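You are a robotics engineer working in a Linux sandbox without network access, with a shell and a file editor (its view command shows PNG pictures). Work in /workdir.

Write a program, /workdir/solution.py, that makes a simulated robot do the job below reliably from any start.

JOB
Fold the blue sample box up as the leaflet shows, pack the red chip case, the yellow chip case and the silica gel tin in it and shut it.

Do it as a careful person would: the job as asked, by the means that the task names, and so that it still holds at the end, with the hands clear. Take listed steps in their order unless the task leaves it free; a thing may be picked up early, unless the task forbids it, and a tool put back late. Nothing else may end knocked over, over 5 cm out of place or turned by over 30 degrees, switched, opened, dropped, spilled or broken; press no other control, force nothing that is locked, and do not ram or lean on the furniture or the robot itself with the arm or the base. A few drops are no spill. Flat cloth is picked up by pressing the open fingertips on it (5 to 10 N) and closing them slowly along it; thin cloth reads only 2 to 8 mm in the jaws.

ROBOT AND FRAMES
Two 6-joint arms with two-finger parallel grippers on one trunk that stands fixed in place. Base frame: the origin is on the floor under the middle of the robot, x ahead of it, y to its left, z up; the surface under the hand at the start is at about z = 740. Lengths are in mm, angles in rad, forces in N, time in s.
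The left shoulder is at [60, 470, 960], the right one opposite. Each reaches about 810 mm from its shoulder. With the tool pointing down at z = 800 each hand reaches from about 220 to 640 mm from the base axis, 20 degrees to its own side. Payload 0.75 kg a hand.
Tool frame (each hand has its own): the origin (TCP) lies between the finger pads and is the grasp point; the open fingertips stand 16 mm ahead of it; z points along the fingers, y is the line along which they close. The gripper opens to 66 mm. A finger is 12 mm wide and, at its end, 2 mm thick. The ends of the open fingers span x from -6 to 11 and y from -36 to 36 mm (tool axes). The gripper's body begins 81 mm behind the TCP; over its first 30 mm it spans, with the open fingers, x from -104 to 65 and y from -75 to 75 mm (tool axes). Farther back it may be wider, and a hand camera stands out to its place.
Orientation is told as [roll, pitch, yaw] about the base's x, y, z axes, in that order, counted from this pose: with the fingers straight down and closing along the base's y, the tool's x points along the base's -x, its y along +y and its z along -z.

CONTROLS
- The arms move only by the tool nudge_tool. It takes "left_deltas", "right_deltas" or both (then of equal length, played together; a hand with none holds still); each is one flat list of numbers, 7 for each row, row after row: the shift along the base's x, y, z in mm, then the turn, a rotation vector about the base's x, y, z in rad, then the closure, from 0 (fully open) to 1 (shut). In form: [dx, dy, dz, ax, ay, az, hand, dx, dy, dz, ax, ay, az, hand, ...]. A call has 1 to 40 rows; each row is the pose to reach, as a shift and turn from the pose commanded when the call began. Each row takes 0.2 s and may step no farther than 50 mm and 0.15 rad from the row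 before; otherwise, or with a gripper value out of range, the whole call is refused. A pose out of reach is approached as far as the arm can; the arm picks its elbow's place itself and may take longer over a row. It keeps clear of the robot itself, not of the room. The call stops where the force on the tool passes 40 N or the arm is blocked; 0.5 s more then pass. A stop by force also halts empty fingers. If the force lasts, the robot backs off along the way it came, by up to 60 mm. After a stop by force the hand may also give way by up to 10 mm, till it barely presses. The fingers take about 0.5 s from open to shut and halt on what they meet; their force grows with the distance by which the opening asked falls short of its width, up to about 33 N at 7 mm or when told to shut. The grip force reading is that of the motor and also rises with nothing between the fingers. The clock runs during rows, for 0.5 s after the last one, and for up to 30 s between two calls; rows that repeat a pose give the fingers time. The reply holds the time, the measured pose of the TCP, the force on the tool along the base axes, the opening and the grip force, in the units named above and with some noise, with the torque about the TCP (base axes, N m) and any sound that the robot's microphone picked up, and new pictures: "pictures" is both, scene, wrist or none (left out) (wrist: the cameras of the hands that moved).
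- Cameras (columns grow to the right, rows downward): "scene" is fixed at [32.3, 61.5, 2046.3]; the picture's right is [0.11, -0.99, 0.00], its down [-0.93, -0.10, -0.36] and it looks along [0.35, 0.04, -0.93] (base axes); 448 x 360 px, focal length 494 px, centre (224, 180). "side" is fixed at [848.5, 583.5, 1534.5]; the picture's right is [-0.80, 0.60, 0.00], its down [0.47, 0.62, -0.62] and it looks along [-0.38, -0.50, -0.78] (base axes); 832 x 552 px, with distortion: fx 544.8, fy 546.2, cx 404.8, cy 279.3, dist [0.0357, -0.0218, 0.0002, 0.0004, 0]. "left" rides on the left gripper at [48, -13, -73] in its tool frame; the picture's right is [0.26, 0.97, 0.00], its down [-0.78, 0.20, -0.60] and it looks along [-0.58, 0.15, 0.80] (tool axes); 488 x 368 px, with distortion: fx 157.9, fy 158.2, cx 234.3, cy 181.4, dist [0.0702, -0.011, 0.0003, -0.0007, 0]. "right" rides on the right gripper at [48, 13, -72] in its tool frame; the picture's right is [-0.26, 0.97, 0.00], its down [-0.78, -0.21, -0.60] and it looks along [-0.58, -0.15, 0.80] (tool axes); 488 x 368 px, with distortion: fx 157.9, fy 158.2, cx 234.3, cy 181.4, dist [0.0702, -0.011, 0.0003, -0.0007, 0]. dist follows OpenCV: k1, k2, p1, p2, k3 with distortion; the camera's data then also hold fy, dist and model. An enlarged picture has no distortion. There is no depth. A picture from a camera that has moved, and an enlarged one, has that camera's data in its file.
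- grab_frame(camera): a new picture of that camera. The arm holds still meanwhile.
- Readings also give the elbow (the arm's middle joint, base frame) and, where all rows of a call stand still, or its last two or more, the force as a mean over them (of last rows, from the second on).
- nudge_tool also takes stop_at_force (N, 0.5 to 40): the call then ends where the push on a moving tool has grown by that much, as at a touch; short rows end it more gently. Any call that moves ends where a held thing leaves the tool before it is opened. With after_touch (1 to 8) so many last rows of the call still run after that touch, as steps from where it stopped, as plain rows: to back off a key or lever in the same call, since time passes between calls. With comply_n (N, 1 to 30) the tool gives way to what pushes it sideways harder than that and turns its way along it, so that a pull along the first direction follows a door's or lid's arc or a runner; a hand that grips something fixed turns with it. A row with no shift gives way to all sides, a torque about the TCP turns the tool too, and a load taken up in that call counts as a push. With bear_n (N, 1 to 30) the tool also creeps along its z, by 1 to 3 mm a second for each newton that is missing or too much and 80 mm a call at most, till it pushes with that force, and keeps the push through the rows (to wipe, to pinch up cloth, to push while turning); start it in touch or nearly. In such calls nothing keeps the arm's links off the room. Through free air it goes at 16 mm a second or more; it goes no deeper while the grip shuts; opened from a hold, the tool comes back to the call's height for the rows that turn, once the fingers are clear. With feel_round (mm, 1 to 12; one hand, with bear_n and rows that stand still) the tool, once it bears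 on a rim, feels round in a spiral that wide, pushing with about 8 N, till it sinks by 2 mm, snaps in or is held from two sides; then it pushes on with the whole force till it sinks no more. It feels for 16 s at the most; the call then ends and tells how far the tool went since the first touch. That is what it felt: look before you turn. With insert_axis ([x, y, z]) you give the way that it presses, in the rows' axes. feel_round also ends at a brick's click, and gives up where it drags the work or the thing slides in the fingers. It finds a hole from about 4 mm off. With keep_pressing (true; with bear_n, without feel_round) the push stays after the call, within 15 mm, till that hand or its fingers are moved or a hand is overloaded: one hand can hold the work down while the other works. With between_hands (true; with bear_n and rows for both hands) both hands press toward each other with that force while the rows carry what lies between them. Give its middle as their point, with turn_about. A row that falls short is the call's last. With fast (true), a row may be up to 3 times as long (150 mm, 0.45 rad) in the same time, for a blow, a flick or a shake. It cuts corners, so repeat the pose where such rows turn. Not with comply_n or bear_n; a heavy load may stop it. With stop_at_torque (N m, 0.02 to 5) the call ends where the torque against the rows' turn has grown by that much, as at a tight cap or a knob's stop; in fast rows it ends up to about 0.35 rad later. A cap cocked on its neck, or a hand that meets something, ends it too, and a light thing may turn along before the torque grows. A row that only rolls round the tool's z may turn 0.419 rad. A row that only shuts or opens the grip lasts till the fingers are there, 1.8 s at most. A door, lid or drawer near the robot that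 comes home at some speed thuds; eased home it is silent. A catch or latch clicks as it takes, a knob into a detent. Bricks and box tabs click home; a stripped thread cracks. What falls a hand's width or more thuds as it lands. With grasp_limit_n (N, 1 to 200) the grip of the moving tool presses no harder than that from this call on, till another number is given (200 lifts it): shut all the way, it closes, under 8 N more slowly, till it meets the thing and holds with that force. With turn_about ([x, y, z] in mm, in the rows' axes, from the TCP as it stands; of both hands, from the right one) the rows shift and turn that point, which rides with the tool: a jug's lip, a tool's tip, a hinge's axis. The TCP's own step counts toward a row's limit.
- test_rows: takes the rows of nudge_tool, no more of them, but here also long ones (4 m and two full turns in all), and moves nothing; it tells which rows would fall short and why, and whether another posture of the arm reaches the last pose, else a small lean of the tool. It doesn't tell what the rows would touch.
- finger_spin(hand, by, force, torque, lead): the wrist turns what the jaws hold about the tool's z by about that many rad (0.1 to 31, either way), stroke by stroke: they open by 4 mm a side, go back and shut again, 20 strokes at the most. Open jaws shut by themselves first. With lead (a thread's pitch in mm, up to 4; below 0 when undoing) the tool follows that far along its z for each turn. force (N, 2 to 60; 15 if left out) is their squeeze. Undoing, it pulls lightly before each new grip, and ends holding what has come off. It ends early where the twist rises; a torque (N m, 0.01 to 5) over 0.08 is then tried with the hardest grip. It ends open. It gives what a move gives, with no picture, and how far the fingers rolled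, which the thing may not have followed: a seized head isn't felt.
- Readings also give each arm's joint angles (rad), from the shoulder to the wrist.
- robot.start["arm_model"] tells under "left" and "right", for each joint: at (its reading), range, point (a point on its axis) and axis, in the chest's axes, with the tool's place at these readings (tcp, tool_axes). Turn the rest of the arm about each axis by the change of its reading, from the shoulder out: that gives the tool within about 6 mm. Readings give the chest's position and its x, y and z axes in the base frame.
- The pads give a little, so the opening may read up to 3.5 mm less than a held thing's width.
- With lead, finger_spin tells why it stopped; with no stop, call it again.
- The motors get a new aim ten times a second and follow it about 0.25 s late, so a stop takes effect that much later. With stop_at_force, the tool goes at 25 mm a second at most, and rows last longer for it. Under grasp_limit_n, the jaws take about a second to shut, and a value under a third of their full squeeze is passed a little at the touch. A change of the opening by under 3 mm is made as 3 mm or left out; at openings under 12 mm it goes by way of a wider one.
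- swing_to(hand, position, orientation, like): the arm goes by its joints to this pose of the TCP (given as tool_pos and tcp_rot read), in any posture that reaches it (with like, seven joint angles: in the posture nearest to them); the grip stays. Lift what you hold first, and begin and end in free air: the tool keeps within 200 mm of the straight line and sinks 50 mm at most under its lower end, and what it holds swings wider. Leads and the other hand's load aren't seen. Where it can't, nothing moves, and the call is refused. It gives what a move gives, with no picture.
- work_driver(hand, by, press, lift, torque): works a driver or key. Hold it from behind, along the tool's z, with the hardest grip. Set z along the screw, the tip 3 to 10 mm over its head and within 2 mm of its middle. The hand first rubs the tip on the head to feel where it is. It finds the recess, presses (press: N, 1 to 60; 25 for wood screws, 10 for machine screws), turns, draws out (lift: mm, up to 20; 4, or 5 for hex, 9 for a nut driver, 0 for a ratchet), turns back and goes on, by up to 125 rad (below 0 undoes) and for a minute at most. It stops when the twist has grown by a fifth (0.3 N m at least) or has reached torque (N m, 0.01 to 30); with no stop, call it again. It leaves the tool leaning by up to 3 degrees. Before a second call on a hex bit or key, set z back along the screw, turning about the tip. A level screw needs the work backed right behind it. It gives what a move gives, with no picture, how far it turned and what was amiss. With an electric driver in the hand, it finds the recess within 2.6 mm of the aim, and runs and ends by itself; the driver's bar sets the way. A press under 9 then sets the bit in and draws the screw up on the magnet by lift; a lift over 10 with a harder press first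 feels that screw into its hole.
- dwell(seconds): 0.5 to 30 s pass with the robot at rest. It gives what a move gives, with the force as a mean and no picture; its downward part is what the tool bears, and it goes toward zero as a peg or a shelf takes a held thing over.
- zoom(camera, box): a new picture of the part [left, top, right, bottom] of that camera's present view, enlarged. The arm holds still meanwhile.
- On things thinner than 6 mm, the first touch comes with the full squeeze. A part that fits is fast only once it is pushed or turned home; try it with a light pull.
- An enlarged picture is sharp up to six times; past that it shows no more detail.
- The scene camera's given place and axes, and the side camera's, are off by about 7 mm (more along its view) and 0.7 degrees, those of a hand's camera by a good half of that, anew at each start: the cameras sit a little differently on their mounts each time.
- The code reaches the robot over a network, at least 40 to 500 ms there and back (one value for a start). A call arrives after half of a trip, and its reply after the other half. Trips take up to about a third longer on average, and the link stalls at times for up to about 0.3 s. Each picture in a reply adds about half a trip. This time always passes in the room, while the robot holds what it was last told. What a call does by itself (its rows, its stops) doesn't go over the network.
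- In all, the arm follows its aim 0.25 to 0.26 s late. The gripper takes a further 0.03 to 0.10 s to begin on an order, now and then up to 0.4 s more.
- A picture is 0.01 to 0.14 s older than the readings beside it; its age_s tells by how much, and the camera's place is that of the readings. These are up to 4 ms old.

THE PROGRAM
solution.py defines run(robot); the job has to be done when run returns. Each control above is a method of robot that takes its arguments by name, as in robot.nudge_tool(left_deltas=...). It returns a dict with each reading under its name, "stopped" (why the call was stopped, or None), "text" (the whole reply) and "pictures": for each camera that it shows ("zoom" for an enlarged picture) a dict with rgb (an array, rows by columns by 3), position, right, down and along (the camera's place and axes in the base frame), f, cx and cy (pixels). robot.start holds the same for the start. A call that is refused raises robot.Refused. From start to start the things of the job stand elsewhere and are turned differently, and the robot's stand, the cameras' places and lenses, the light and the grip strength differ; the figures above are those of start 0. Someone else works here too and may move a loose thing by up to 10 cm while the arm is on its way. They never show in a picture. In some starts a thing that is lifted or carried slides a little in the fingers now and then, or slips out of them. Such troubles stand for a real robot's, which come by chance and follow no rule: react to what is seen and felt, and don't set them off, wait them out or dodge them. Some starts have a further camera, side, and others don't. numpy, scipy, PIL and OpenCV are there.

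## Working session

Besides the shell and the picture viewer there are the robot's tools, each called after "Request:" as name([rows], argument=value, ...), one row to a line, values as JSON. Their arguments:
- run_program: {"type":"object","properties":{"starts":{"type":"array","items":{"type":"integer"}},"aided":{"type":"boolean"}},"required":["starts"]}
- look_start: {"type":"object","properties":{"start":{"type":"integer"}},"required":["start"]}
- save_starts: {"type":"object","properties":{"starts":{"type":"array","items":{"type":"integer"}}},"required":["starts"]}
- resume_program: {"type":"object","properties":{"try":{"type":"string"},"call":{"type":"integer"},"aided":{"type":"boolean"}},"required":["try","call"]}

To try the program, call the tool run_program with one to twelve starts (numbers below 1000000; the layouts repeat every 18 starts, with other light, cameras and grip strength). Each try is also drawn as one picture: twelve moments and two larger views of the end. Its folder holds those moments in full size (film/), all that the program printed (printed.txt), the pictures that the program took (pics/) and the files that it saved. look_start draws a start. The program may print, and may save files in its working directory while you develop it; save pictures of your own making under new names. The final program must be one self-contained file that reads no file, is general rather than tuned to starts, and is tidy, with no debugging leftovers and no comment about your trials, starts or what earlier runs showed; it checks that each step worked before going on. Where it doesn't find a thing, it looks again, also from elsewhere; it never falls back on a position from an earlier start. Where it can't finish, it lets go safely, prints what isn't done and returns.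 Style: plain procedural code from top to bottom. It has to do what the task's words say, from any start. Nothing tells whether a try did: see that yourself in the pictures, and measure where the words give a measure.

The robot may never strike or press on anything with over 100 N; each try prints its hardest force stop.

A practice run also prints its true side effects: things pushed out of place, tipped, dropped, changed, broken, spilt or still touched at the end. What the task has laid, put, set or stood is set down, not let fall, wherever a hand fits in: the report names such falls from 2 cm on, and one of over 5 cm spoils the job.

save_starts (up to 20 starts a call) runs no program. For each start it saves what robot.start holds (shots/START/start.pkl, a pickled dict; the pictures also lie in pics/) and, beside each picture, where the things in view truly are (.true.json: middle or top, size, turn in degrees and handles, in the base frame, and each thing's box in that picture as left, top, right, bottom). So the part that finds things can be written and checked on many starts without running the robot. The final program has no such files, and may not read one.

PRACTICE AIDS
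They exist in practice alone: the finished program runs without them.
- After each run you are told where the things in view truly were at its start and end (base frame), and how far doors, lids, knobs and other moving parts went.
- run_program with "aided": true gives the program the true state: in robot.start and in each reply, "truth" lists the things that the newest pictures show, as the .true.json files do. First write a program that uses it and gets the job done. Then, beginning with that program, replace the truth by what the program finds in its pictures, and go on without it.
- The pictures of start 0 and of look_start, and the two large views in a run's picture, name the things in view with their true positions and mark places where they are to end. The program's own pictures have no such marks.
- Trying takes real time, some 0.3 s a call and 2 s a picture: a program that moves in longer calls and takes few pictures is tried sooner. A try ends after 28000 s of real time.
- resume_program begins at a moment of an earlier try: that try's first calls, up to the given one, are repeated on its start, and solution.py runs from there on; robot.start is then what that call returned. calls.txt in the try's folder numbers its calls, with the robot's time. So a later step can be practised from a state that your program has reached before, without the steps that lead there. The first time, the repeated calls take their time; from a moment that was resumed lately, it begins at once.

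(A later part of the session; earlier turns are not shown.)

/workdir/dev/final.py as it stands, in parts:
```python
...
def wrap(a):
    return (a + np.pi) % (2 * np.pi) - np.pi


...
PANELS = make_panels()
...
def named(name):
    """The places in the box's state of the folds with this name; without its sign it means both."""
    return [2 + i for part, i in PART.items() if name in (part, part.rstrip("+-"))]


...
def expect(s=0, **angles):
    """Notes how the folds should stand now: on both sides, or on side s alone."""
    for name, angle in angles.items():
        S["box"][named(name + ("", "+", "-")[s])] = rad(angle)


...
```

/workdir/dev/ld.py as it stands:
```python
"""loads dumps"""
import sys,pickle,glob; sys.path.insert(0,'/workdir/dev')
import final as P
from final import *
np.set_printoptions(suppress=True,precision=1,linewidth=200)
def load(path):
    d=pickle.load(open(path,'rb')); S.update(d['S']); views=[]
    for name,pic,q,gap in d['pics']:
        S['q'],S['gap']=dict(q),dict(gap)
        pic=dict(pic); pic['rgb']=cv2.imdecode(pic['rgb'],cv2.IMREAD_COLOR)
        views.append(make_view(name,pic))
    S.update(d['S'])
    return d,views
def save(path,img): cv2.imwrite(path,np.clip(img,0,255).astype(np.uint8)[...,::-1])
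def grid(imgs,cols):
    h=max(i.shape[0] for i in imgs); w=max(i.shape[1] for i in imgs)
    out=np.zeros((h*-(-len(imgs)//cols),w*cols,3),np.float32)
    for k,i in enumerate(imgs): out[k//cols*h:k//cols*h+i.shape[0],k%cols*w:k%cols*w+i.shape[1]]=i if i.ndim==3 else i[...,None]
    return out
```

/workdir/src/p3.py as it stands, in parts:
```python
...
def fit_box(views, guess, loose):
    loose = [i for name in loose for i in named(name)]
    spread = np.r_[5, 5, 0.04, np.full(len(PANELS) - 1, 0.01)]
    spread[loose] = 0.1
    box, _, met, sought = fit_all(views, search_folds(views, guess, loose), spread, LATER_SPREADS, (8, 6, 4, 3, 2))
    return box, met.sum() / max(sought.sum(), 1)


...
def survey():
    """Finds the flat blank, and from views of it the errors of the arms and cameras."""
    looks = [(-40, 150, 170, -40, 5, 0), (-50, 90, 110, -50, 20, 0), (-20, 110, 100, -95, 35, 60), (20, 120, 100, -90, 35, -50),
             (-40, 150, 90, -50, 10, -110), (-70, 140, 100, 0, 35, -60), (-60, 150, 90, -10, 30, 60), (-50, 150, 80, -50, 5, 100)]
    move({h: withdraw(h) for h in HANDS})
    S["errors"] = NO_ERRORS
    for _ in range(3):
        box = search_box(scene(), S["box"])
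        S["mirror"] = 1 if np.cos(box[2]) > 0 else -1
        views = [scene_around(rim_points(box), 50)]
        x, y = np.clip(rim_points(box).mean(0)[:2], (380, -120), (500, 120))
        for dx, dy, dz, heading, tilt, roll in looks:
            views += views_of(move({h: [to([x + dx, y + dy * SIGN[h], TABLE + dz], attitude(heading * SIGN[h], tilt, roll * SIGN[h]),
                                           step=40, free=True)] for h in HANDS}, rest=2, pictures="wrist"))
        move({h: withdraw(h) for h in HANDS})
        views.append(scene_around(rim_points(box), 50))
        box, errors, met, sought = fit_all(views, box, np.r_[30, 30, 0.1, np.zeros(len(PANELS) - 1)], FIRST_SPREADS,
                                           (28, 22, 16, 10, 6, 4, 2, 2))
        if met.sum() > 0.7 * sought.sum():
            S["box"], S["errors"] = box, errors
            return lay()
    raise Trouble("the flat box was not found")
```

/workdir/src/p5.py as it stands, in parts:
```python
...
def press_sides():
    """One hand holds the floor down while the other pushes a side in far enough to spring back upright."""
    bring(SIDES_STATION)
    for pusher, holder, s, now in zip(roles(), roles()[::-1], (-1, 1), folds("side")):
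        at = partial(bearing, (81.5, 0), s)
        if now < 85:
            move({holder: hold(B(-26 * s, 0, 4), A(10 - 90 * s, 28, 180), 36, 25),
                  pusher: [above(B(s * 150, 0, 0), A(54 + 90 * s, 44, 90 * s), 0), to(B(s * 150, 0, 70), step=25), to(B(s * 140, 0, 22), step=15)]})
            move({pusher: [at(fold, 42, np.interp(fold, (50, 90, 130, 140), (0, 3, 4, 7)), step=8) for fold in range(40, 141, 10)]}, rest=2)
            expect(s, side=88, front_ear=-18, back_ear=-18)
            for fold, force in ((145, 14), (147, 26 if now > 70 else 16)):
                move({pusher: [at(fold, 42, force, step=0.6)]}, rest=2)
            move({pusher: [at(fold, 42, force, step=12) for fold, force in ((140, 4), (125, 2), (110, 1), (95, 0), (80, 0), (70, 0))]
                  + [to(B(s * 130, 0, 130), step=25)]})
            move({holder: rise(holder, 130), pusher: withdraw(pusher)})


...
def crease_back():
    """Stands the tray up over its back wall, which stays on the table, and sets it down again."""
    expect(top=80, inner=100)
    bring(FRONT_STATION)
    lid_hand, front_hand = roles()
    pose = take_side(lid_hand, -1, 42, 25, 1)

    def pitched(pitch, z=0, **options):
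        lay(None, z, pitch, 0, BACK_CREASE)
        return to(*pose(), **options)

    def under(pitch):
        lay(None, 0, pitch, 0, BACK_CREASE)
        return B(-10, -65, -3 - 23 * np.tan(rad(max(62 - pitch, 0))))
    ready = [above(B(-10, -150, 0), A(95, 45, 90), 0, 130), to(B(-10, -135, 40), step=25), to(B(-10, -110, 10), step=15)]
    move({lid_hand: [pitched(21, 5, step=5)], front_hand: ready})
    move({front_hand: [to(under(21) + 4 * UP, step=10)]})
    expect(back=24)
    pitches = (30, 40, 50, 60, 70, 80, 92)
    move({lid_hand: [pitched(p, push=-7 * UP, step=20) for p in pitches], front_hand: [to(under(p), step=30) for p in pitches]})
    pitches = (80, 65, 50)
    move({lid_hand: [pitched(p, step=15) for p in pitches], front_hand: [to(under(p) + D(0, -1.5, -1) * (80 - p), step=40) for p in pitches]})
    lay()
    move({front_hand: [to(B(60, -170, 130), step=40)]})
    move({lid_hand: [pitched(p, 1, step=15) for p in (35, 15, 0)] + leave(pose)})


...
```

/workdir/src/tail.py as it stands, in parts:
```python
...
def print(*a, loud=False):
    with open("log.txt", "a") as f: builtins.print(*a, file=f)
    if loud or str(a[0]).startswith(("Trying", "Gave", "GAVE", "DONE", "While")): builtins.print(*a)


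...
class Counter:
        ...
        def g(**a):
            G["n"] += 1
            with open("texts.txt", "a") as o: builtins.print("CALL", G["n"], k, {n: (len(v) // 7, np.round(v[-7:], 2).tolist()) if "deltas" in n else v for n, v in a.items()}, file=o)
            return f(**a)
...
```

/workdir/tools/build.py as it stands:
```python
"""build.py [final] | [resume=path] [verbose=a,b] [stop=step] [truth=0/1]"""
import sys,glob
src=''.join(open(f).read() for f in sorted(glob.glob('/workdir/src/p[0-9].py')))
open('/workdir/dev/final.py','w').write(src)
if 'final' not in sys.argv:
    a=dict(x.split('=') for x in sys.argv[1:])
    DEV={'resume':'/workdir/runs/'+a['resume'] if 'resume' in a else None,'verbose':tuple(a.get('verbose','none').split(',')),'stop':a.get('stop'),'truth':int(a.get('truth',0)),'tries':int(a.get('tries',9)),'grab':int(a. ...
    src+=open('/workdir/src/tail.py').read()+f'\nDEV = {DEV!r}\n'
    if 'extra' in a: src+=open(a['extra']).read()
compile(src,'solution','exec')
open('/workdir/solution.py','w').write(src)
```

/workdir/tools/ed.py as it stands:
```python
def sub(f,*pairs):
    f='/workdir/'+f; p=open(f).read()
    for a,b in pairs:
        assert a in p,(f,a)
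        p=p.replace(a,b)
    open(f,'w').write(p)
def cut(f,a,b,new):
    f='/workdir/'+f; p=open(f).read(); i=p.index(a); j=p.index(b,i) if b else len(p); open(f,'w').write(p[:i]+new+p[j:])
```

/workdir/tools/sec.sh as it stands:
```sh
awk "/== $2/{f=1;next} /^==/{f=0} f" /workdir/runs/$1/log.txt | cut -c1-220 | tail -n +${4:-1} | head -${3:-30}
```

Request:
run_program(starts=[6,7,9,10,12], aided=true)

```text
start 6: the program ran to its end; ended at 1091 s after 409 calls; force stops 0; side effects: none; picture: runs/061_start6/film.png
truly, at the start (base frame, mm): blue sample box middle [426.0, 66.0, 741.0], turned 24.0 degrees; red chip case middle [435.0, -211.0, 749.0], turned -78.0 degrees; blue sample box inside top [426.0, 67.0, 743.0], turned 24.0 degrees; yellow chip case middle [642.0, -210.0, 749.0], turned 94.0 degrees; silica gel tin middle [541.0, 435.0, 748.0], turned -28.0 degrees; blue sample box left front ear middle [375.0, -81.0, 741.0], turned to -0.0 degrees (shut 90.0, open 0.0); blue sample box left side middle [329.0, 22.0, 741.0], turned to -0.0 degrees (shut 90.0, open 0.0); blue sample box front wall middle [472.0, -37.0, 741.0], turned to -0.0 degrees (shut 90.0, open 0.0); blue sample box wall top middle [484.0, -63.0, 741.0], turned to -0.0 degrees (shut 90.0, open 0.0); blue sample box inner wall middle [496.0, -89.0, 741.0], turned to -0.0 degrees (shut 90.0, open 0.0); blue sample box left back ear middle [283.0, 124.0, 741.0], turned to 0.0 degrees (shut 90.0, open 0.0); blue sample box back wall middle [380.0, 168.0, 741.0], turned to -0.0 degrees (shut 90.0, open 0.0); blue sample box left lid wing middle [247.0, 229.0, 741.0], turned to 0.0 degrees (shut 90.0, open 0.0); blue sample box lid middle [337.0, 266.0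, 741.0], turned to 0.0 degrees (shut 90.0, open 0.0); blue sample box right back ear middle [478.0, 212.0, 741.0], turned to 0.0 degrees (shut 90.0, open 0.0); blue sample box right lid wing middle [424.0, 308.0, 741.0], turned to 0.0 degrees (shut 90.0, open 0.0)
truly, at the end (base frame, mm): blue sample box middle [388.0, -28.0, 741.0], turned -15.0 degrees; red chip case middle [346.0, -31.0, 752.0], turned 76.0 degrees; blue sample box inside top [389.0, -26.0, 743.0], turned -15.0 degrees; yellow chip case middle [413.0, -48.0, 752.0], turned -104.0 degrees; silica gel tin middle [402.0, 23.0, 751.0], turned 48.0 degrees; blue sample box wall top middle [367.0, -109.0, 793.0], turned to 80.5 degrees (shut 90.0, open 0.0); blue sample box front wall middle [366.0, -112.0, 767.0], turned to 89.5 degrees (shut 90.0, open 0.0); blue sample box left front ear middle [316.0, -95.0, 767.0], turned to 89.6 degrees (shut 90.0, open 0.0); blue sample box inner wall middle [368.0, -105.0, 768.0], turned to 98.6 degrees (shut 90.0, open 0.0); blue sample box right front ear middle [418.0, -122.0, 767.0], turned to 89.6 degrees (shut 90.0, open 0.0); blue sample box lid flap middle [369.0, -101.0, 765.0], turned to 85.2 degrees (shut 90.0, open 0.0); blue sample box left back ear middle [358.0, 66.0, 767.0], turned to 89.5 degrees (shut 90.0, open 0.0); blue sample box back wall middle [411.0, 57.0, 767.0], turned to 87.7 degrees (shut 90.0, open 0.0); blue sample box lid middle [390.0, -21.0, 789.0], turned to 94.6 degrees (shut 90.0, open 0.0); blue sample box left side middle [309.0, -7.0, 767.0], turned to 89.7 degrees (shut 90.0, open 0.0); blue sample box left lid wing middle [316.0, -4.0, 769.0], turned to 92.0 degrees (shut 90.0, open 0.0)
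truly, parts that move: blue sample box left front ear turns from 90 (shut) to 0 (open) degrees: -0 at the start, -27.9 to 158 on the way, 89.6 at the end; blue sample box left side turns from 90 (shut) to 0 (open) degrees: -0 at the start, -9.7 to 146.9 on the way, 89.7 at the end; blue sample box front wall turns from 90 (shut) to 0 (open) degrees: -0 at the start, -0 to 90.8 on the way, 89.5 at the end; blue sample box wall top turns from 90 (shut) to 0 (open) degrees: -0 at the start, -0.1 to 97.7 on the way, 80.5 at the end; blue sample box inner wall turns from 90 (shut) to 0 (open) degrees: -0 at the start, -0 to 107.1 on the way, 98.6 at the end; blue sample box left back ear turns from 90 (shut) to 0 (open) degrees: 0 at the start, -27.9 to 158.1 on the way, 89.5 at the end; blue sample box back wall turns from 90 (shut) to 0 (open) degrees: -0 at the start, -2.2 to 90.5 on the way, 87.7 at the end; blue sample box left lid wing turns from 90 (shut) to 0 (open) degrees: 0 at the start, 0 to 171.3 on the way, 92 at the end
DONE

start 7: the program ran to its end; ended at 955 s after 378 calls; force stops 0; side effects: none; picture: runs/061_start7/film.png
truly, at the start (base frame, mm): blue sample box middle [415.0, -55.0, 741.0], turned 22.0 degrees; red chip case middle [303.0, -304.0, 749.0], turned -44.0 degrees; blue sample box inside top [415.0, -53.0, 743.0], turned 22.0 degrees; yellow chip case middle [710.0, -318.0, 749.0], turned 164.0 degrees; silica gel tin middle [553.0, 306.0, 748.0], turned 36.0 degrees; blue sample box back wall middle [374.0, 50.0, 741.0], turned to -0.0 degrees (shut 90.0, open 0.0); blue sample box lid middle [334.0, 149.0, 741.0], turned to 0.0 degrees (shut 90.0, open 0.0); blue sample box left back ear middle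 [275.0, 9.0, 741.0], turned to 0.0 degrees (shut 90.0, open 0.0); blue sample box left lid wing middle [243.0, 116.0, 741.0], turned to 0.0 degrees (shut 90.0, open 0.0); blue sample box right lid wing middle [423.0, 188.0, 741.0], turned to 0.0 degrees (shut 90.0, open 0.0); blue sample box right back ear middle [473.0, 89.0, 741.0], turned to 0.0 degrees (shut 90.0, open 0.0); blue sample box lid flap middle [296.0, 244.0, 741.0], turned to 0.0 degrees (shut 90.0, open 0.0); blue sample box inner wall middle [478.0, -212.0, 741.0], turned to -0.0 degrees (shut 90.0, open 0.0); blue sample box wall top middle [468.0, -186.0, 741.0], turned to -0.0 degrees (shut 90.0, open 0.0); blue sample box left side middle [316.0, -94.0, 741.0], turned to -0.0 degrees (shut 90.0, open 0.0); blue sample box left front ear middle [358.0, -199.0, 741.0], turned to -0.0 degrees (shut 90.0, open 0.0)
truly, at the end (base frame, mm): blue sample box middle [386.0, -23.0, 741.0], turned -14.0 degrees; red chip case middle [346.0, -29.0, 752.0], turned 77.0 degrees; blue sample box inside top [387.0, -22.0, 743.0], turned -14.0 degrees; yellow chip case middle [401.0, -40.0, 752.0], turned -14.0 degrees; silica gel tin middle [398.0, 26.0, 751.0], turned 134.0 degrees; blue sample box wall top middle [366.0, -104.0, 793.0], turned to 79.8 degrees (shut 90.0, open 0.0); blue sample box front wall middle [365.0, -108.0, 767.0], turned to 89.5 degrees (shut 90.0, open 0.0); blue sample box left front ear middle [315.0, -91.0, 767.0], turned to 89.6 degrees (shut 90.0, open 0.0); blue sample box inner wall middle [367.0, -101.0, 769.0], turned to 99.3 degrees (shut 90.0, open 0.0); blue sample box right front ear middle [417.0, -117.0, 767.0], turned to 89.6 degrees (shut 90.0, open 0.0); blue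 sample box lid flap middle [368.0, -96.0, 765.0], turned to 85.2 degrees (shut 90.0, open 0.0); blue sample box left back ear middle [355.0, 70.0, 767.0], turned to 89.5 degrees (shut 90.0, open 0.0); blue sample box back wall middle [408.0, 62.0, 767.0], turned to 87.7 degrees (shut 90.0, open 0.0); blue sample box lid middle [388.0, -17.0, 789.0], turned to 94.6 degrees (shut 90.0, open 0.0); blue sample box left lid wing middle [312.0, 0.0, 769.0], turned to 89.0 degrees (shut 90.0, open 0.0); blue sample box left side middle [307.0, -3.0, 767.0], turned to 89.7 degrees (shut 90.0, open 0.0)
truly, parts that move: blue sample box back wall turns from 90 (shut) to 0 (open) degrees: -0 at the start, -2.2 to 90.5 on the way, 87.7 at the end; blue sample box lid turns from 90 (shut) to 0 (open) degrees: 0 at the start, -1.3 to 94.7 on the way, 94.6 at the end; blue sample box left back ear turns from 90 (shut) to 0 (open) degrees: 0 at the start, -22.9 to 156.3 on the way, 89.5 at the end; blue sample box left lid wing turns from 90 (shut) to 0 (open) degrees: 0 at the start, 0 to 167.7 on the way, 89 at the end; blue sample box right lid wing turns from 90 (shut) to 0 (open) degrees: 0 at the start, 0 to 172 on the way, 91.9 at the end; blue sample box right back ear turns from 90 (shut) to 0 (open) degrees: 0 at the start, -32.4 to 159.3 on the way, 89.5 at the end; blue sample box lid flap turns from 90 (shut) to 0 (open) degrees: 0 at the start, 0 to 135.7 on the way, 85.2 at the end; blue sample box inner wall turns from 90 (shut) to 0 (open) degrees: -0 at the start, -0 to 107.1 on the way, 99.3 at the end
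DONE

start 9: the program ran to its end; ended at 937 s after 355 calls; force stops 0; side effects: none; picture: runs/061_start9/film.png
truly, at the start (base frame, mm): blue sample box middle [433.0, 42.0, 741.0], turned 3.0 degrees; red chip case middle [372.0, -291.0, 749.0], turned 107.0 degrees; blue sample box inside top [433.0, 44.0, 743.0], turned 3.0 degrees; yellow chip case middle [635.0, -337.0, 749.0], turned 100.0 degrees; silica gel tin middle [362.0, 509.0, 748.0], turned -148.0 degrees; blue sample box inner wall middle [443.0, -127.0, 741.0], turned to -0.0 degrees (shut 90.0, open 0.0); blue sample box wall top middle [441.0, -99.0, 741.0], turned to -0.0 degrees (shut 90.0, open 0.0); blue sample box left front ear middle [332.0, -76.0, 741.0], turned to -0.0 degrees (shut 90.0, open 0.0); blue sample box front wall middle [439.0, -70.0, 741.0], turned to -0.0 degrees (shut 90.0, open 0.0); blue sample box left back ear middle [319.0, 148.0, 741.0], turned to 0.0 degrees (shut 90.0, open 0.0); blue sample box left side middle [326.0, 36.0, 741.0], turned to -0.0 degrees (shut 90.0, open 0.0); blue sample box right front ear middle [546.0, -64.0, 741.0], turned to -0.0 degrees (shut 90.0, open 0.0); blue sample box back wall middle [426.0, 154.0, 741.0], turned to -0.0 degrees (shut 90.0, open 0.0); blue sample box left lid wing middle [323.0, 259.0, 741.0], turned to 0.0 degrees (shut 90.0, open 0.0); blue sample box lid middle [420.0, 261.0, 741.0], turned to 0.0 degrees (shut 90.0, open 0.0); blue sample box right back ear middle [533.0, 160.0, 741.0], turned to 0.0 degrees (shut 90.0, open 0.0)
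truly, at the end (base frame, mm): blue sample box middle [385.0, -21.0, 741.0], turned -15.0 degrees; red chip case middle [425.0, -51.0, 752.0], turned -106.0 degrees; blue sample box inside top [385.0, -19.0, 743.0], turned -15.0 degrees; yellow chip case middle [355.0, -34.0, 752.0], turned -104.0 degrees; silica gel tin middle [396.0, 27.0, 751.0], turned -27.0 degrees; blue sample box wall top middle [364.0, -101.0, 793.0], turned to 81.0 degrees (shut 90.0, open 0.0); blue sample box front wall middle [363.0, -105.0, 767.0], turned to 89.5 degrees (shut 90.0, open 0.0); blue sample box inner wall middle [365.0, -98.0, 768.0], turned to 98.1 degrees (shut 90.0, open 0.0); blue sample box left front ear middle [313.0, -88.0, 767.0], turned to 89.6 degrees (shut 90.0, open 0.0); blue sample box right front ear middle [414.0, -115.0, 767.0], turned to 89.6 degrees (shut 90.0, open 0.0); blue sample box lid flap middle [366.0, -93.0, 765.0], turned to 85.1 degrees (shut 90.0, open 0.0); blue sample box left back ear middle [355.0, 74.0, 767.0], turned to 89.5 degrees (shut 90.0, open 0.0); blue sample box back wall middle [407.0, 64.0, 767.0], turned to 87.7 degrees (shut 90.0, open 0.0); blue sample box lid middle [387.0, -14.0, 789.0], turned to 94.6 degrees (shut 90.0, open 0.0); blue sample box left side middle [306.0, 0.0, 767.0], turned to 89.7 degrees (shut 90.0, open 0.0); blue sample box left lid wing middle [312.0, 3.0, 769.0], turned to 90.5 degrees (shut 90.0, open 0.0)
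truly, parts that move: blue sample box inner wall turns from 90 (shut) to 0 (open) degrees: -0 at the start, -0 to 106.8 on the way, 98.1 at the end; blue sample box wall top turns from 90 (shut) to 0 (open) degrees: -0 at the start, -0 to 97.4 on the way, 81 at the end; blue sample box left front ear turns from 90 (shut) to 0 (open) degrees: -0 at the start, -21.7 to 157.6 on the way, 89.6 at the end; blue sample box front wall turns from 90 (shut) to 0 (open) degrees: -0 at the start, -0 to 90.7 on the way, 89.5 at the end; blue sample box left back ear turns from 90 (shut) to 0 (open) degrees: 0 at the start, -21.6 to 157.3 on the way, 89.5 at the end; blue sample box left side turns from 90 (shut) to 0 (open) degrees: -0 at the start, -9.7 to 144.1 on the way, 89.7 at the end; blue sample box right front ear turns from 90 (shut) to 0 (open) degrees: -0 at the start, -29.6 to 161 on the way, 89.6 at the end; blue sample box back wall turns from 90 (shut) to 0 (open) degrees: -0 at the start, -2.2 to 90.5 on the way, 87.7 at the end
DONE

start 10: the program ran to its end; ended at 927 s after 371 calls; force stops 0; side effects: none; picture: runs/061_start10/film.png
truly, at the start (base frame, mm): blue sample box middle [507.0, 55.0, 741.0], turned 160.0 degrees; red chip case middle [305.0, -295.0, 749.0], turned -8.0 degrees; blue sample box inside top [506.0, 53.0, 743.0], turned 160.0 degrees; yellow chip case middle [473.0, -461.0, 749.0], turned -104.0 degrees; silica gel tin middle [458.0, 306.0, 748.0], turned 74.0 degrees; blue sample box right side middle [406.0, 92.0, 741.0], turned to -0.0 degrees (shut 90.0, open 0.0); blue sample box right back ear middle [368.0, -13.0, 741.0], turned to 0.0 degrees (shut 90.0, open 0.0); blue sample box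 right front ear middle [445.0, 197.0, 741.0], turned to -0.0 degrees (shut 90.0, open 0.0); blue sample box right lid wing middle [339.0, -121.0, 741.0], turned to 0.0 degrees (shut 90.0, open 0.0); blue sample box lid flap middle [396.0, -247.0, 741.0], turned to 0.0 degrees (shut 90.0, open 0.0); blue sample box lid middle [431.0, -151.0, 741.0], turned to 0.0 degrees (shut 90.0, open 0.0); blue sample box back wall middle [468.0, -51.0, 741.0], turned to -0.0 degrees (shut 90.0, open 0.0); blue sample box front wall middle [545.0, 160.0, 741.0], turned to -0.0 degrees (shut 90.0, open 0.0); blue sample box wall top middle [555.0, 187.0, 741.0], turned to -0.0 degrees (shut 90.0, open 0.0); blue sample box inner wall middle [565.0, 214.0, 741.0], turned to -0.0 degrees (shut 90.0, open 0.0); blue sample box left lid wing middle [521.0, -188.0, 741.0], turned to 0.0 degrees (shut 90.0, open 0.0)
truly, at the end (base frame, mm): blue sample box middle [389.0, 26.0, 741.0], turned -165.0 degrees; red chip case middle [424.0, 52.0, 752.0], turned 15.0 degrees; blue sample box inside top [389.0, 25.0, 743.0], turned -165.0 degrees; yellow chip case middle [353.0, 36.0, 752.0], turned -75.0 degrees; silica gel tin middle [403.0, -23.0, 751.0], turned -1.0 degrees; blue sample box wall top middle [367.0, 107.0, 793.0], turned to 79.3 degrees (shut 90.0, open 0.0); blue sample box front wall middle [367.0, 110.0, 767.0], turned to 89.6 degrees (shut 90.0, open 0.0); blue sample box right front ear middle [317.0, 94.0, 767.0], turned to 89.6 degrees (shut 90.0, open 0.0); blue sample box inner wall middle [368.0, 104.0, 769.0], turned to 99.8 degrees (shut 90.0, open 0.0); blue sample box left front ear middle [418.0, 121.0, 767.0], turned to 89.6 degrees (shut 90.0, open 0.0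); blue sample box lid flap middle [370.0, 99.0, 766.0], turned to 85.5 degrees (shut 90.0, open 0.0); blue sample box right back ear middle [359.0, -68.0, 767.0], turned to 89.5 degrees (shut 90.0, open 0.0); blue sample box back wall middle [411.0, -58.0, 767.0], turned to 87.6 degrees (shut 90.0, open 0.0); blue sample box lid middle [391.0, 20.0, 790.0], turned to 94.3 degrees (shut 90.0, open 0.0); blue sample box right side middle [310.0, 6.0, 767.0], turned to 89.7 degrees (shut 90.0, open 0.0); blue sample box right lid wing middle [316.0, 3.0, 770.0], turned to 92.7 degrees (shut 90.0, open 0.0)
truly, parts that move: blue sample box right side turns from 90 (shut) to 0 (open) degrees: -0 at the start, -9 to 148.3 on the way, 89.7 at the end; blue sample box right back ear turns from 90 (shut) to 0 (open) degrees: 0 at the start, -33.6 to 161.1 on the way, 89.5 at the end; blue sample box right front ear turns from 90 (shut) to 0 (open) degrees: -0 at the start, -33.6 to 153.9 on the way, 89.6 at the end; blue sample box right lid wing turns from 90 (shut) to 0 (open) degrees: 0 at the start, 0 to 172 on the way, 92.7 at the end; blue sample box lid flap turns from 90 (shut) to 0 (open) degrees: 0 at the start, 0 to 135.6 on the way, 85.5 at the end; blue sample box lid turns from 90 (shut) to 0 (open) degrees: 0 at the start, -1.2 to 94.7 on the way, 94.3 at the end; blue sample box back wall turns from 90 (shut) to 0 (open) degrees: -0 at the start, -2.2 to 90.5 on the way, 87.6 at the end; blue sample box front wall turns from 90 (shut) to 0 (open) degrees: -0 at the start, -0 to 91.4 on the way, 89.6 at the end
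DONE

start 12: the program ran to its end; ended at 1066 s after 409 calls; force stops 0; side effects: none; picture: runs/061_start12/film.png
truly, at the start (base frame, mm): blue sample box middle [447.0, 27.0, 741.0], turned -157.0 degrees; red chip case middle [344.0, -325.0, 749.0], turned -38.0 degrees; blue sample box inside top [448.0, 25.0, 743.0], turned -157.0 degrees; yellow chip case middle [541.0, -370.0, 749.0], turned -171.0 degrees; silica gel tin middle [322.0, 280.0, 748.0], turned -39.0 degrees; blue sample box right front ear middle [305.0, 88.0, 741.0], turned to -0.0 degrees (shut 90.0, open 0.0); blue sample box right lid wing middle [445.0, -216.0, 741.0], turned to 0.0 degrees (shut 90.0, open 0.0); blue sample box right back ear middle [392.0, -118.0, 741.0], turned to 0.0 degrees (shut 90.0, open 0.0); blue sample box right side middle [349.0, -15.0, 741.0], turned to -0.0 degrees (shut 90.0, open 0.0); blue sample box front wall middle [403.0, 130.0, 741.0], turned to -0.0 degrees (shut 90.0, open 0.0); blue sample box wall top middle [392.0, 157.0, 741.0], turned to -0.0 degrees (shut 90.0, open 0.0); blue sample box inner wall middle [381.0, 183.0, 741.0], turned to -0.0 degrees (shut 90.0, open 0.0); blue sample box lid middle [533.0, -175.0, 741.0], turned to 0.0 degrees (shut 90.0, open 0.0); blue sample box back wall middle [491.0, -77.0, 741.0], turned to -0.0 degrees (shut 90.0, open 0.0); blue sample box left front ear middle [502.0, 172.0, 741.0], turned to -0.0 degrees (shut 90.0, open 0.0); blue sample box left side middle [546.0, 69.0, 741.0], turned to -0.0 degrees (shut 90.0, open 0.0)
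truly, at the end (base frame, mm): blue sample box middle [397.0, 25.0, 741.0], turned -165.0 degrees; red chip case middle [396.0, 31.0, 762.0], turned -79.0 degrees; blue sample box inside top [398.0, 24.0, 743.0], turned -165.0 degrees; yellow chip case middle [353.0, 31.0, 752.0], turned -169.0 degrees; silica gel tin middle [410.0, -28.0, 751.0], turned -130.0 degrees; blue sample box wall top middle [376.0, 106.0, 793.0], turned to 80.8 degrees (shut 90.0, open 0.0); blue sample box front wall middle [375.0, 109.0, 767.0], turned to 89.5 degrees (shut 90.0, open 0.0); blue sample box right front ear middle [325.0, 93.0, 767.0], turned to 89.6 degrees (shut 90.0, open 0.0); blue sample box inner wall middle [377.0, 102.0, 768.0], turned to 98.3 degrees (shut 90.0, open 0.0); blue sample box lid flap middle [378.0, 98.0, 773.0], turned to 87.6 degrees (shut 90.0, open 0.0); blue sample box left front ear middle [427.0, 119.0, 767.0], turned to 89.6 degrees (shut 90.0, open 0.0); blue sample box right back ear middle [367.0, -69.0, 767.0], turned to 89.4 degrees (shut 90.0, open 0.0); blue sample box back wall middle [420.0, -59.0, 767.0], turned to 87.5 degrees (shut 90.0, open 0.0); blue sample box lid middle [399.0, 18.0, 793.0], turned to 92.0 degrees (shut 90.0, open 0.0); blue sample box right lid wing middle [325.0, 2.0, 773.0], turned to 93.0 degrees (shut 90.0, open 0.0); blue sample box right side middle [318.0, 4.0, 767.0], turned to 89.5 degrees (shut 90.0, open 0.0)
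truly, parts that move: blue sample box right front ear turns from 90 (shut) to 0 (open) degrees: -0 at the start, -38.7 to 155 on the way, 89.6 at the end; blue sample box right lid wing turns from 90 (shut) to 0 (open) degrees: 0 at the start, 0 to 172 on the way, 93 at the end; blue sample box right back ear turns from 90 (shut) to 0 (open) degrees: 0 at the start, -38.6 to 159.7 on the way, 89.4 at the end; blue sample box right side turns from 90 (shut) to 0 (open) degrees: -0 at the start, -9.9 to 149.4 on the way, 89.5 at the end; blue sample box front wall turns from 90 (shut) to 0 (open) degrees: -0 at the start, -0 to 90.6 on the way, 89.5 at the end; blue sample box wall top turns from 90 (shut) to 0 (open) degrees: -0 at the start, -0 to 98.9 on the way, 80.8 at the end; blue sample box inner wall turns from 90 (shut) to 0 (open) degrees: -0 at the start, -0 to 109.1 on the way, 98.3 at the end; blue sample box lid turns from 90 (shut) to 0 (open) degrees: 0 at the start, -1.9 to 92.3 on the way, 92 at the end
Trying to crease the sides: stopped in row 14 (left hand): the held thing left the tool; the commanded pose is now the measured one. Looking again.
DONE
```

```bash
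cd /workdir; for t in pack_red pack_yel pack_sil; do tools/sec.sh 061_start12 $t 22 | cut -c1-130; done; tools/sec.sh 061_start12 shut_lid 22 | cut -c1-150 | tail -n 8;  tools/sec.sh 061_start12 crease_sides 16 | cut -c1-150
```

```text
  c326 t870 | r [-422,101,82] e[-1,0,0] F[0,0,0] g66.0 | (296,3,-91) 
  notice red True 0.98 [ 390.  -418.5    9. ] [388.0, -421.0, 749.0] -82.0 0
  c328 t874 | r [-421,101,6] e[-1,0,0] F[0,-1,0] g66.0 | (296,3,-91) 
  c330 t877 | r [-422,101,7] e[-1,1,0] F[0,1,0] g49.7 | (296,3,-91) 
  c333 t887 | r [39,-14,77] e[-1,1,0] F[-3,-2,-1] g49.7 | (296,3,-91) 
  c335 t891 | r [39,-14,10] e[-1,1,2] F[-1,-1,1] g49.7 | (296,3,-91) 
  c337 t893 | r [40,-14,14] e[1,0,3] F[-3,-1,1] g59.5 | (296,3,-91) 
  c339 t896 | r [39,-15,94] e[0,0,-1] F[2,2,0] g65.7 | (296,3,-91) 
  notice red True 0.93 [280.8  42.    0. ] [282.0, 41.0, 752.0] -1.0 0
 look23 t901 (296,3,-91) fr+90 top+81 in+98 back+26 flap+71 s- 91 fe- 90 be- 86 w- 93 s+ 89 fe+ 90 be+ 85 w+ 94 | err -2.3,0.5,0.4
  c343 t907 | r [-432,186,80] e[1,1,-1] F[-1,-1,0] g65.7 | (296,3,-91) 
  notice yel True 1.01 [ 487.2 -429.8    6. ] [486.0, -432.0, 749.0] -175.0 0
  c345 t910 | r [-433,199,5] e[-2,-1,-1] F[0,-1,1] g65.7 | (296,3,-91) 
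  c347 t915 | r [-433,200,6] e[-2,0,0] F[-1,0,-1] g49.7 | (296,3,-91) 
  c350 t925 | r [-30,-17,65] e[-1,-2,0] F[-2,-2,-2] g49.7 | (296,3,-91) 
  c352 t928 | r [-31,-16,9] e[-2,-1,1] F[-3,-2,1] g49.7 | (296,3,-91) 
  c354 t930 | r [-30,-17,11] e[1,0,1] F[1,1,0] g59.7 | (296,3,-91) 
  c356 t934 | r [-41,-15,93] e[1,1,0] F[4,1,0] g65.7 | (296,3,-91) 
  notice yel True 0.92 [276.9 -27.    0. ] [278.0, -29.0, 752.0] -91.0 0
 look26 t939 (296,3,-91) fr+90 top+81 in+98 back+26 flap+71 s- 91 fe- 90 be- 86 w- 93 s+ 89 fe+ 90 be+ 85 w+ 94 | err -2.3,0.6,0.3
  c360 t945 | l [275,12,83] e[2,1,2] F[0,1,2] g65.9 | (296,3,-91) 
  notice sil True 0.88 [322.3 280.2   0. ] [322.0, 280.0, 748.0] -39.0 0
  c362 t948 | l [277,25,8] e[0,-1,1] F[1,-1,0] g65.9 | (296,3,-91) 
  c364 t953 | l [276,27,8] e[-2,1,1] F[-1,1,-1] g43.9 | (296,3,-91) 
  c366 t959 | l [2,49,77] e[2,1,2] F[2,-1,0] g43.9 | (296,3,-91) 
  c368 t963 | l [1,49,9] e[1,0,0] F[-3,2,2] g43.9 | (296,3,-91) 
  c370 t965 | l [2,49,10] e[1,0,1] F[2,-1,-1] g55.0 | (296,3,-91) 
  c372 t969 | l [1,39,94] e[0,0,1] F[-2,0,-1] g66.0 | (296,3,-91) 
  notice sil True 0.84 [342.5   4.5   0. ] [344.0, 4.0, 751.0] -54.0 0
 look29 t974 (296,3,-91) fr+90 top+81 in+98 back+26 flap+71 s- 91 fe- 90 be- 86 w- 93 s+ 89 fe+ 90 be+ 85 w+ 94 | err -2.3,0.7,0.3
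  c397 t1040 | l [-3,-72,59] e[-3,1,2] F[-1,-2,-1] g56.9 | r [-4,61,50] e[-4,-6,0] F[-1,3,5] g51.4 | (399,26,-165) lid+78 flap+129
  c399 t1042 | r [-3,60,50] e[-3,-7,1] F[3,2,7] g49.5 | (399,27,-165) lid+80 flap+135
  c401 t1047 | l [0,-56,103] e[0,-1,3] F[0,0,0] g56.9 | r [-6,61,42] e[-6,-6,-5] F[1,0,7] g49.4 | (397,26,-165) lid+92 flap+88
  c403 t1051 | l [-1,-55,55] e[-1,0,2] F[0,1,13] g57.1 | r [1,67,46] e[1,0,-1] F[4,-1,-2] g48.8 | (397,25,-165) 
  c405 t1054 | r [0,110,108] e[0,0,-2] F[0,0,0] g48.8 | (397,25,-165) 
  c407 t1058 | l [-2,-55,110] e[-1,0,0] F[1,2,-1] g56.9 | (397,25,-165) back+88
 look31 t1066 (397,25,-165) fr+90 top+81 in+98 back+88 lid+92 flap+88 s- 90 fe- 90 be- 89 w- 93 s+ 90 fe+ 90 be+ 89 w+ 93 | err 0.4,1.9,0.1 back:-8 li
DONE
  c68 t163 | r [1,112,7] e[1,2,3] F[-7,3,24] g31.6 | (448,27,-157) 
  c70 t172 | l [-1,-77,6] e[-1,-1,2] F[-1,3,12] g65.9 | (448,27,-157) 
  c72 t181 | l [2,-76,6] e[2,-1,3] F[-2,-7,18] g52.3 | (448,27,-157) 
  c75 t191 | r [-291,286,224] e[2,1,-1] F[2,0,-1] g65.7 | (449,26,-157) 
  c77 t195 | l [-1,-77,23] e[-1,-2,-2] F[0,0,-2] g51.7 | (445,27,-158) tilt2 
     STOP stopped in row 14 (left hand): the held thing left the tool; the commanded pose is now the measured one
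Trying to crease the sides: stopped in row 14 (left hand): the held thing left the tool; the commanded pose is now the measured one. Looking again.
  c80 t200 | l [1,-77,28] e[0,-1,-2] F[0,0,-2] g41.0 | (387,-8,-143) 
  c82 t202 | r [-293,203,225] e[0,0,0] F[0,1,0] g65.7 | (387,-8,-143) 
  c84 t205 | l [4,-98,65] e[0,-1,-3] F[1,3,-1] g64.7 | (387,-8,-143) 
  c86 t207 | r [-298,206,268] e[0,-1,-1] F[0,0,-2] g65.7 | (387,-8,-143) 
 look8 t212 (387,-8,-143)  | err -1.4,1.5,0.4  cpu1
  c90 t222 | r [0,110,7] e[0,0,3] F[-2,2,23] g29.5 | (387,-8,-143) 
  c92 t230 | l [2,-78,6] e[2,-1,2] F[0,8,4] g64.7 | (387,-7,-143) 
  c94 t239 | l [0,-77,6] e[0,-2,4] F[1,-3,12] g51.7 | (387,-7,-143) 
  c96 t247 | r [-284,213,223] e[0,-2,-2] F[2,0,0] g63.7 | (387,-7,-143) 
```

View /workdir/runs/061_start12/film.png

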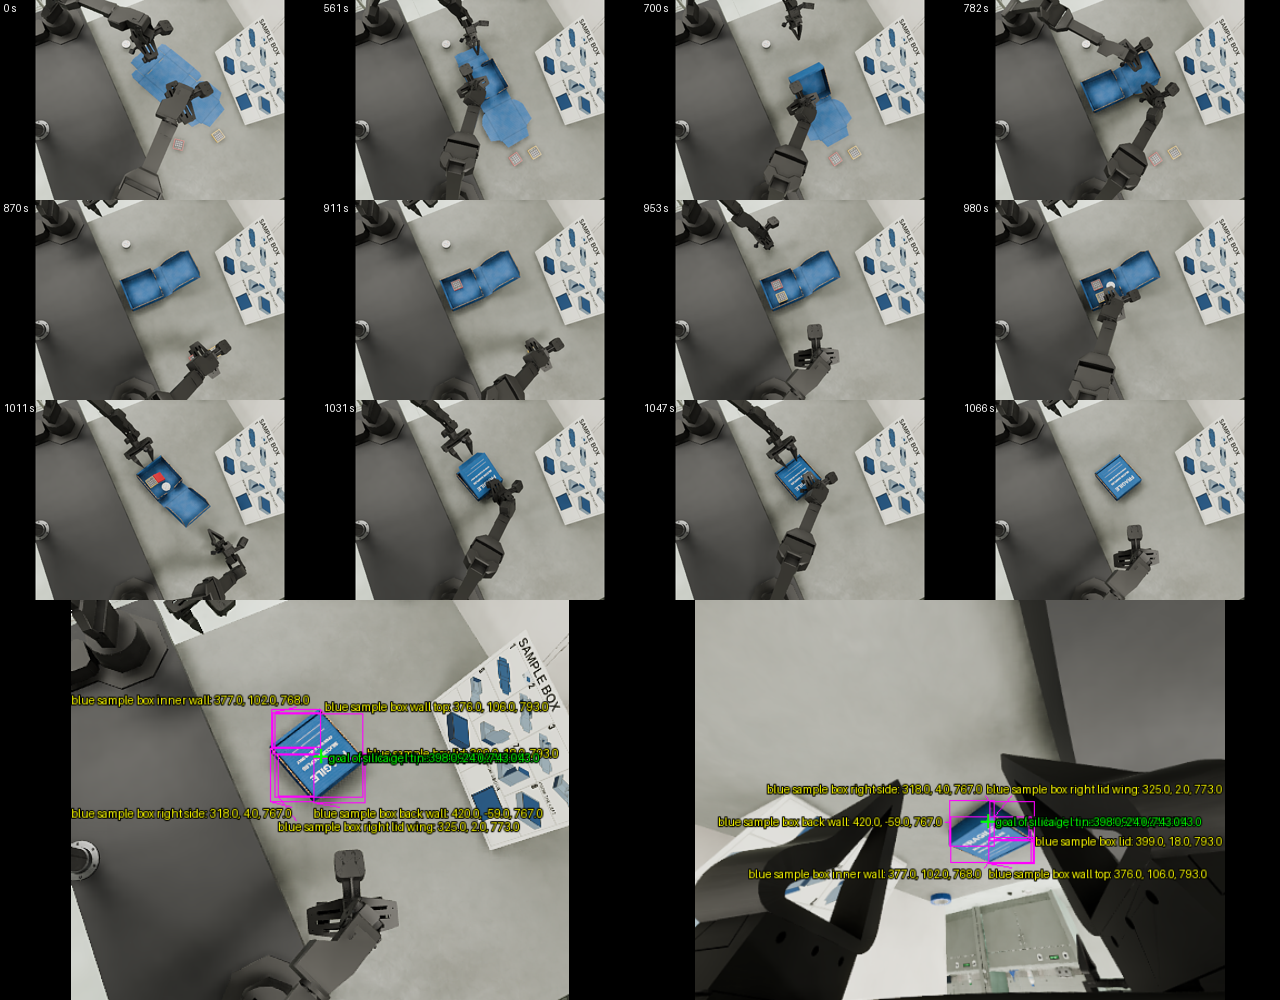

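```bash
cd /workdir && tools/sec.sh 061_start12 shut_lid 7 | cut -c1-150; ls runs/061_start12/film | tr '\n' ' '; ls runs/061_start12/pics | wc -l; ls runs/061_start12/pics | tail -n 40 | grep png | tr '\n' ' '
```

```text
  c376 t979 | r [-104,10,87] e[0,0,2] F[-1,-1,0] g39.9 | (296,3,-91) 
  c378 t984 | r [-88,10,23] e[0,0,-1] F[0,0,0] g1.8 | (295,0,-91) tilt13 back+28 s- 89
  c380 t988 | r [-15,30,28] e[-1,-1,-1] F[-1,-2,-1] g1.8 | (401,18,-164) tilt2 
  c382 t992 | r [-82,10,93] e[0,0,1] F[-2,2,-1] g35.5 | (402,19,-165) 
 look30 t998 (402,19,-165) fr+90 top+81 in+98 back+28 lid-2 flap+71 s- 89 fe- 90 be- 86 w- 93 s+ 89 fe+ 90 be+ 85 w+ 93 | err -0.8,2.3,0.5 s-:-12 fe-:
  c387 t1010 | l [-2,-84,57] e[-2,-1,3] F[-6,-9,23] g56.4 | r [-1,351,84] e[-1,1,0] F[-3,-1,1] g0.0 | (402,18,-165) 
  c389 t1019 | r [-2,84,64] e[-2,2,-1] F[-1,10,0] g56.8 | (403,18,-164) back+90 lid+19 be- 91 be+ 91
00_0s.png 01_561s.png 02_700s.png 03_782s.png 04_870s.png 05_911s.png 06_953s.png 07_980s.png 08_1011s.png 09_1031s.png 10_1047s.png 11_1066s.png 550
389_scene.png 391_scene.png 393_scene.png 394_left.png 394_right.png 395_zoom.png 398_scene.png 400_scene.png 402_scene.png 404_scene.png 406_scene.png 408_scene.png 410_scene.png 412_scene.png 414_scene.png 416_scene.png 418_scene.png 419_left.png 419_right.png 420_zoom.png 
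```

```bash
cd /workdir && PYTHONPATH=tools python3 - <<'E'
from ed import *
sub('src/p3.py',("np.full(len(PANELS) - 1, 0.01)]","np.zeros(len(PANELS) - 1)]"))
sub('src/p5.py',("    expect(top=80, inner=100)\n","    expect(front=90, top=80, inner=100, side=90, front_ear=90)\n"))
E
python3 tools/build.py final
cat > dev/t_seq.py <<'E'
"""replays the looks of a run; non-loose folds = nominal values near the truth"""
import sys; sys.path.insert(0,'/workdir/dev')
from ld import *
SHORT = [p[0].replace("front_ear", "fe").replace("back_ear", "be").replace("side", "s").replace("wing", "w").replace("front", "fr").replace("inner", "in") for p in PANELS[1:]]
for run in sys.argv[1].split(','):
  out=[]
  for f in sorted(glob.glob(f'/workdir/runs/{run}/look_*')):
    if 'survey' in f or 'notice' in f: continue
    d,V=load(f)
    if d['truth'] is None: continue
    t=d['truth']; g=d['guess'].copy(); lo=[i for n in d['loose'] for i in named(n)]
    for i in range(3,len(g)):
        if i not in lo: g[i]=rad(90) if abs(t[i]-rad(90))<rad(6) else t[i]
    box,a=fit_box(V[:3],g,d['loose'])
    e=box-t; e[2]=wrap(e[2])
    out.append(f"{f.split('look_')[1][3:-4][:11]} {a:.2f} {e[0]:.0f},{e[1]:.0f},{np.degrees(e[2]):.1f} "+" ".join(f"{SHORT[i-3]}:{np.degrees(e[i]):+.0f}" for i in lo if abs(e[i])>rad(3.5)))
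  print(run,'; '.join(out))
E
python3 dev/t_seq.py 061_start12,057_start11
```

```text
061_start12 clear_away_ 0.99 -1,1,0.3 ; clear_away_ 0.98 -1,1,0.4 ; crease_side 0.98 -1,1,0.4 ; crease_side 0.94 -1,1,0.4 ; press_sides 0.92 -1,1,0.6 ; fold_front_ 0.84 -1,2,-0.2 ; fold_front_ 0.90 -1,1,0.5 fe-:-5 s-:-6; fold_back_e 0.95 -1,1,0.1 s-:-6; crease_fron 0.85 -1,2,-0.1 ; roll_front 0.90 -2,2,-0.1 top:-11 in:-76; crease_back 0.91 -2,1,-0.2 ; crease_flap 0.90 -2,2,0.4 ; crease_wing 0.85 -1,0,0.5 ; crease_wing 0.80 -2,1,-0.3 ; press_wings 0.90 -2,0,0.3 ; pack_red 0.85 -3,0,0.5 ; pack_yel 0.85 -2,0,0.5 ; pack_sil 0.85 -3,0,0.5 ; shut_lid 0.81 -2,2,1.0 ; shut_lid 0.83 -1,2,0.1 back:+6 lid:-6 flap:-42
057_start11 clear_away_ 0.97 3,-7,-0.2 ; clear_away_ 0.97 3,-7,-0.2 ; clear_away_ 0.97 3,-7,-0.2 ; crease_side 0.93 -6,-3,-0.1 ; press_sides 0.92 -6,-4,-0.2 fe-:+11 fe+:+14 be+:+4; fold_front_ 0.93 -6,-4,-0.5 ; fold_front_ 0.93 -6,-4,-0.1 fe-:-7 s-:+4; fold_back_e 0.93 -6,-4,-0.0 be+:-5; crease_fron 0.90 -6,-4,0.0 top:+4; roll_front 0.92 -6,-3,-0.5 top:+4 in:-7; roll_front 0.89 -6,-4,-0.5 top:-6; crease_back 0.91 -5,-3,-0.0 ; crease_flap 0.90 -5,-4,-0.4 ; crease_wing 0.85 -5,-3,-0.6 ; crease_wing 0.79 -5,-3,-0.5 ; press_wings 0.86 -6,-3,0.1 ; pack_red 0.81 -6,-3,0.1 ; pack_yel 0.80 -6,-3,0.1 ; pack_sil 0.81 -6,-3,0.1 ; pack_sil 0.81 -6,-4,0.1 ; shut_lid 0.87 -5,-3,0.1 ; shut_lid 0.85 -4,2,0.2 back:+5 flap:-38
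```

```bash
cd /workdir && python3 tools/build.py verbose=all tries=3
```

```text
(no output)
```

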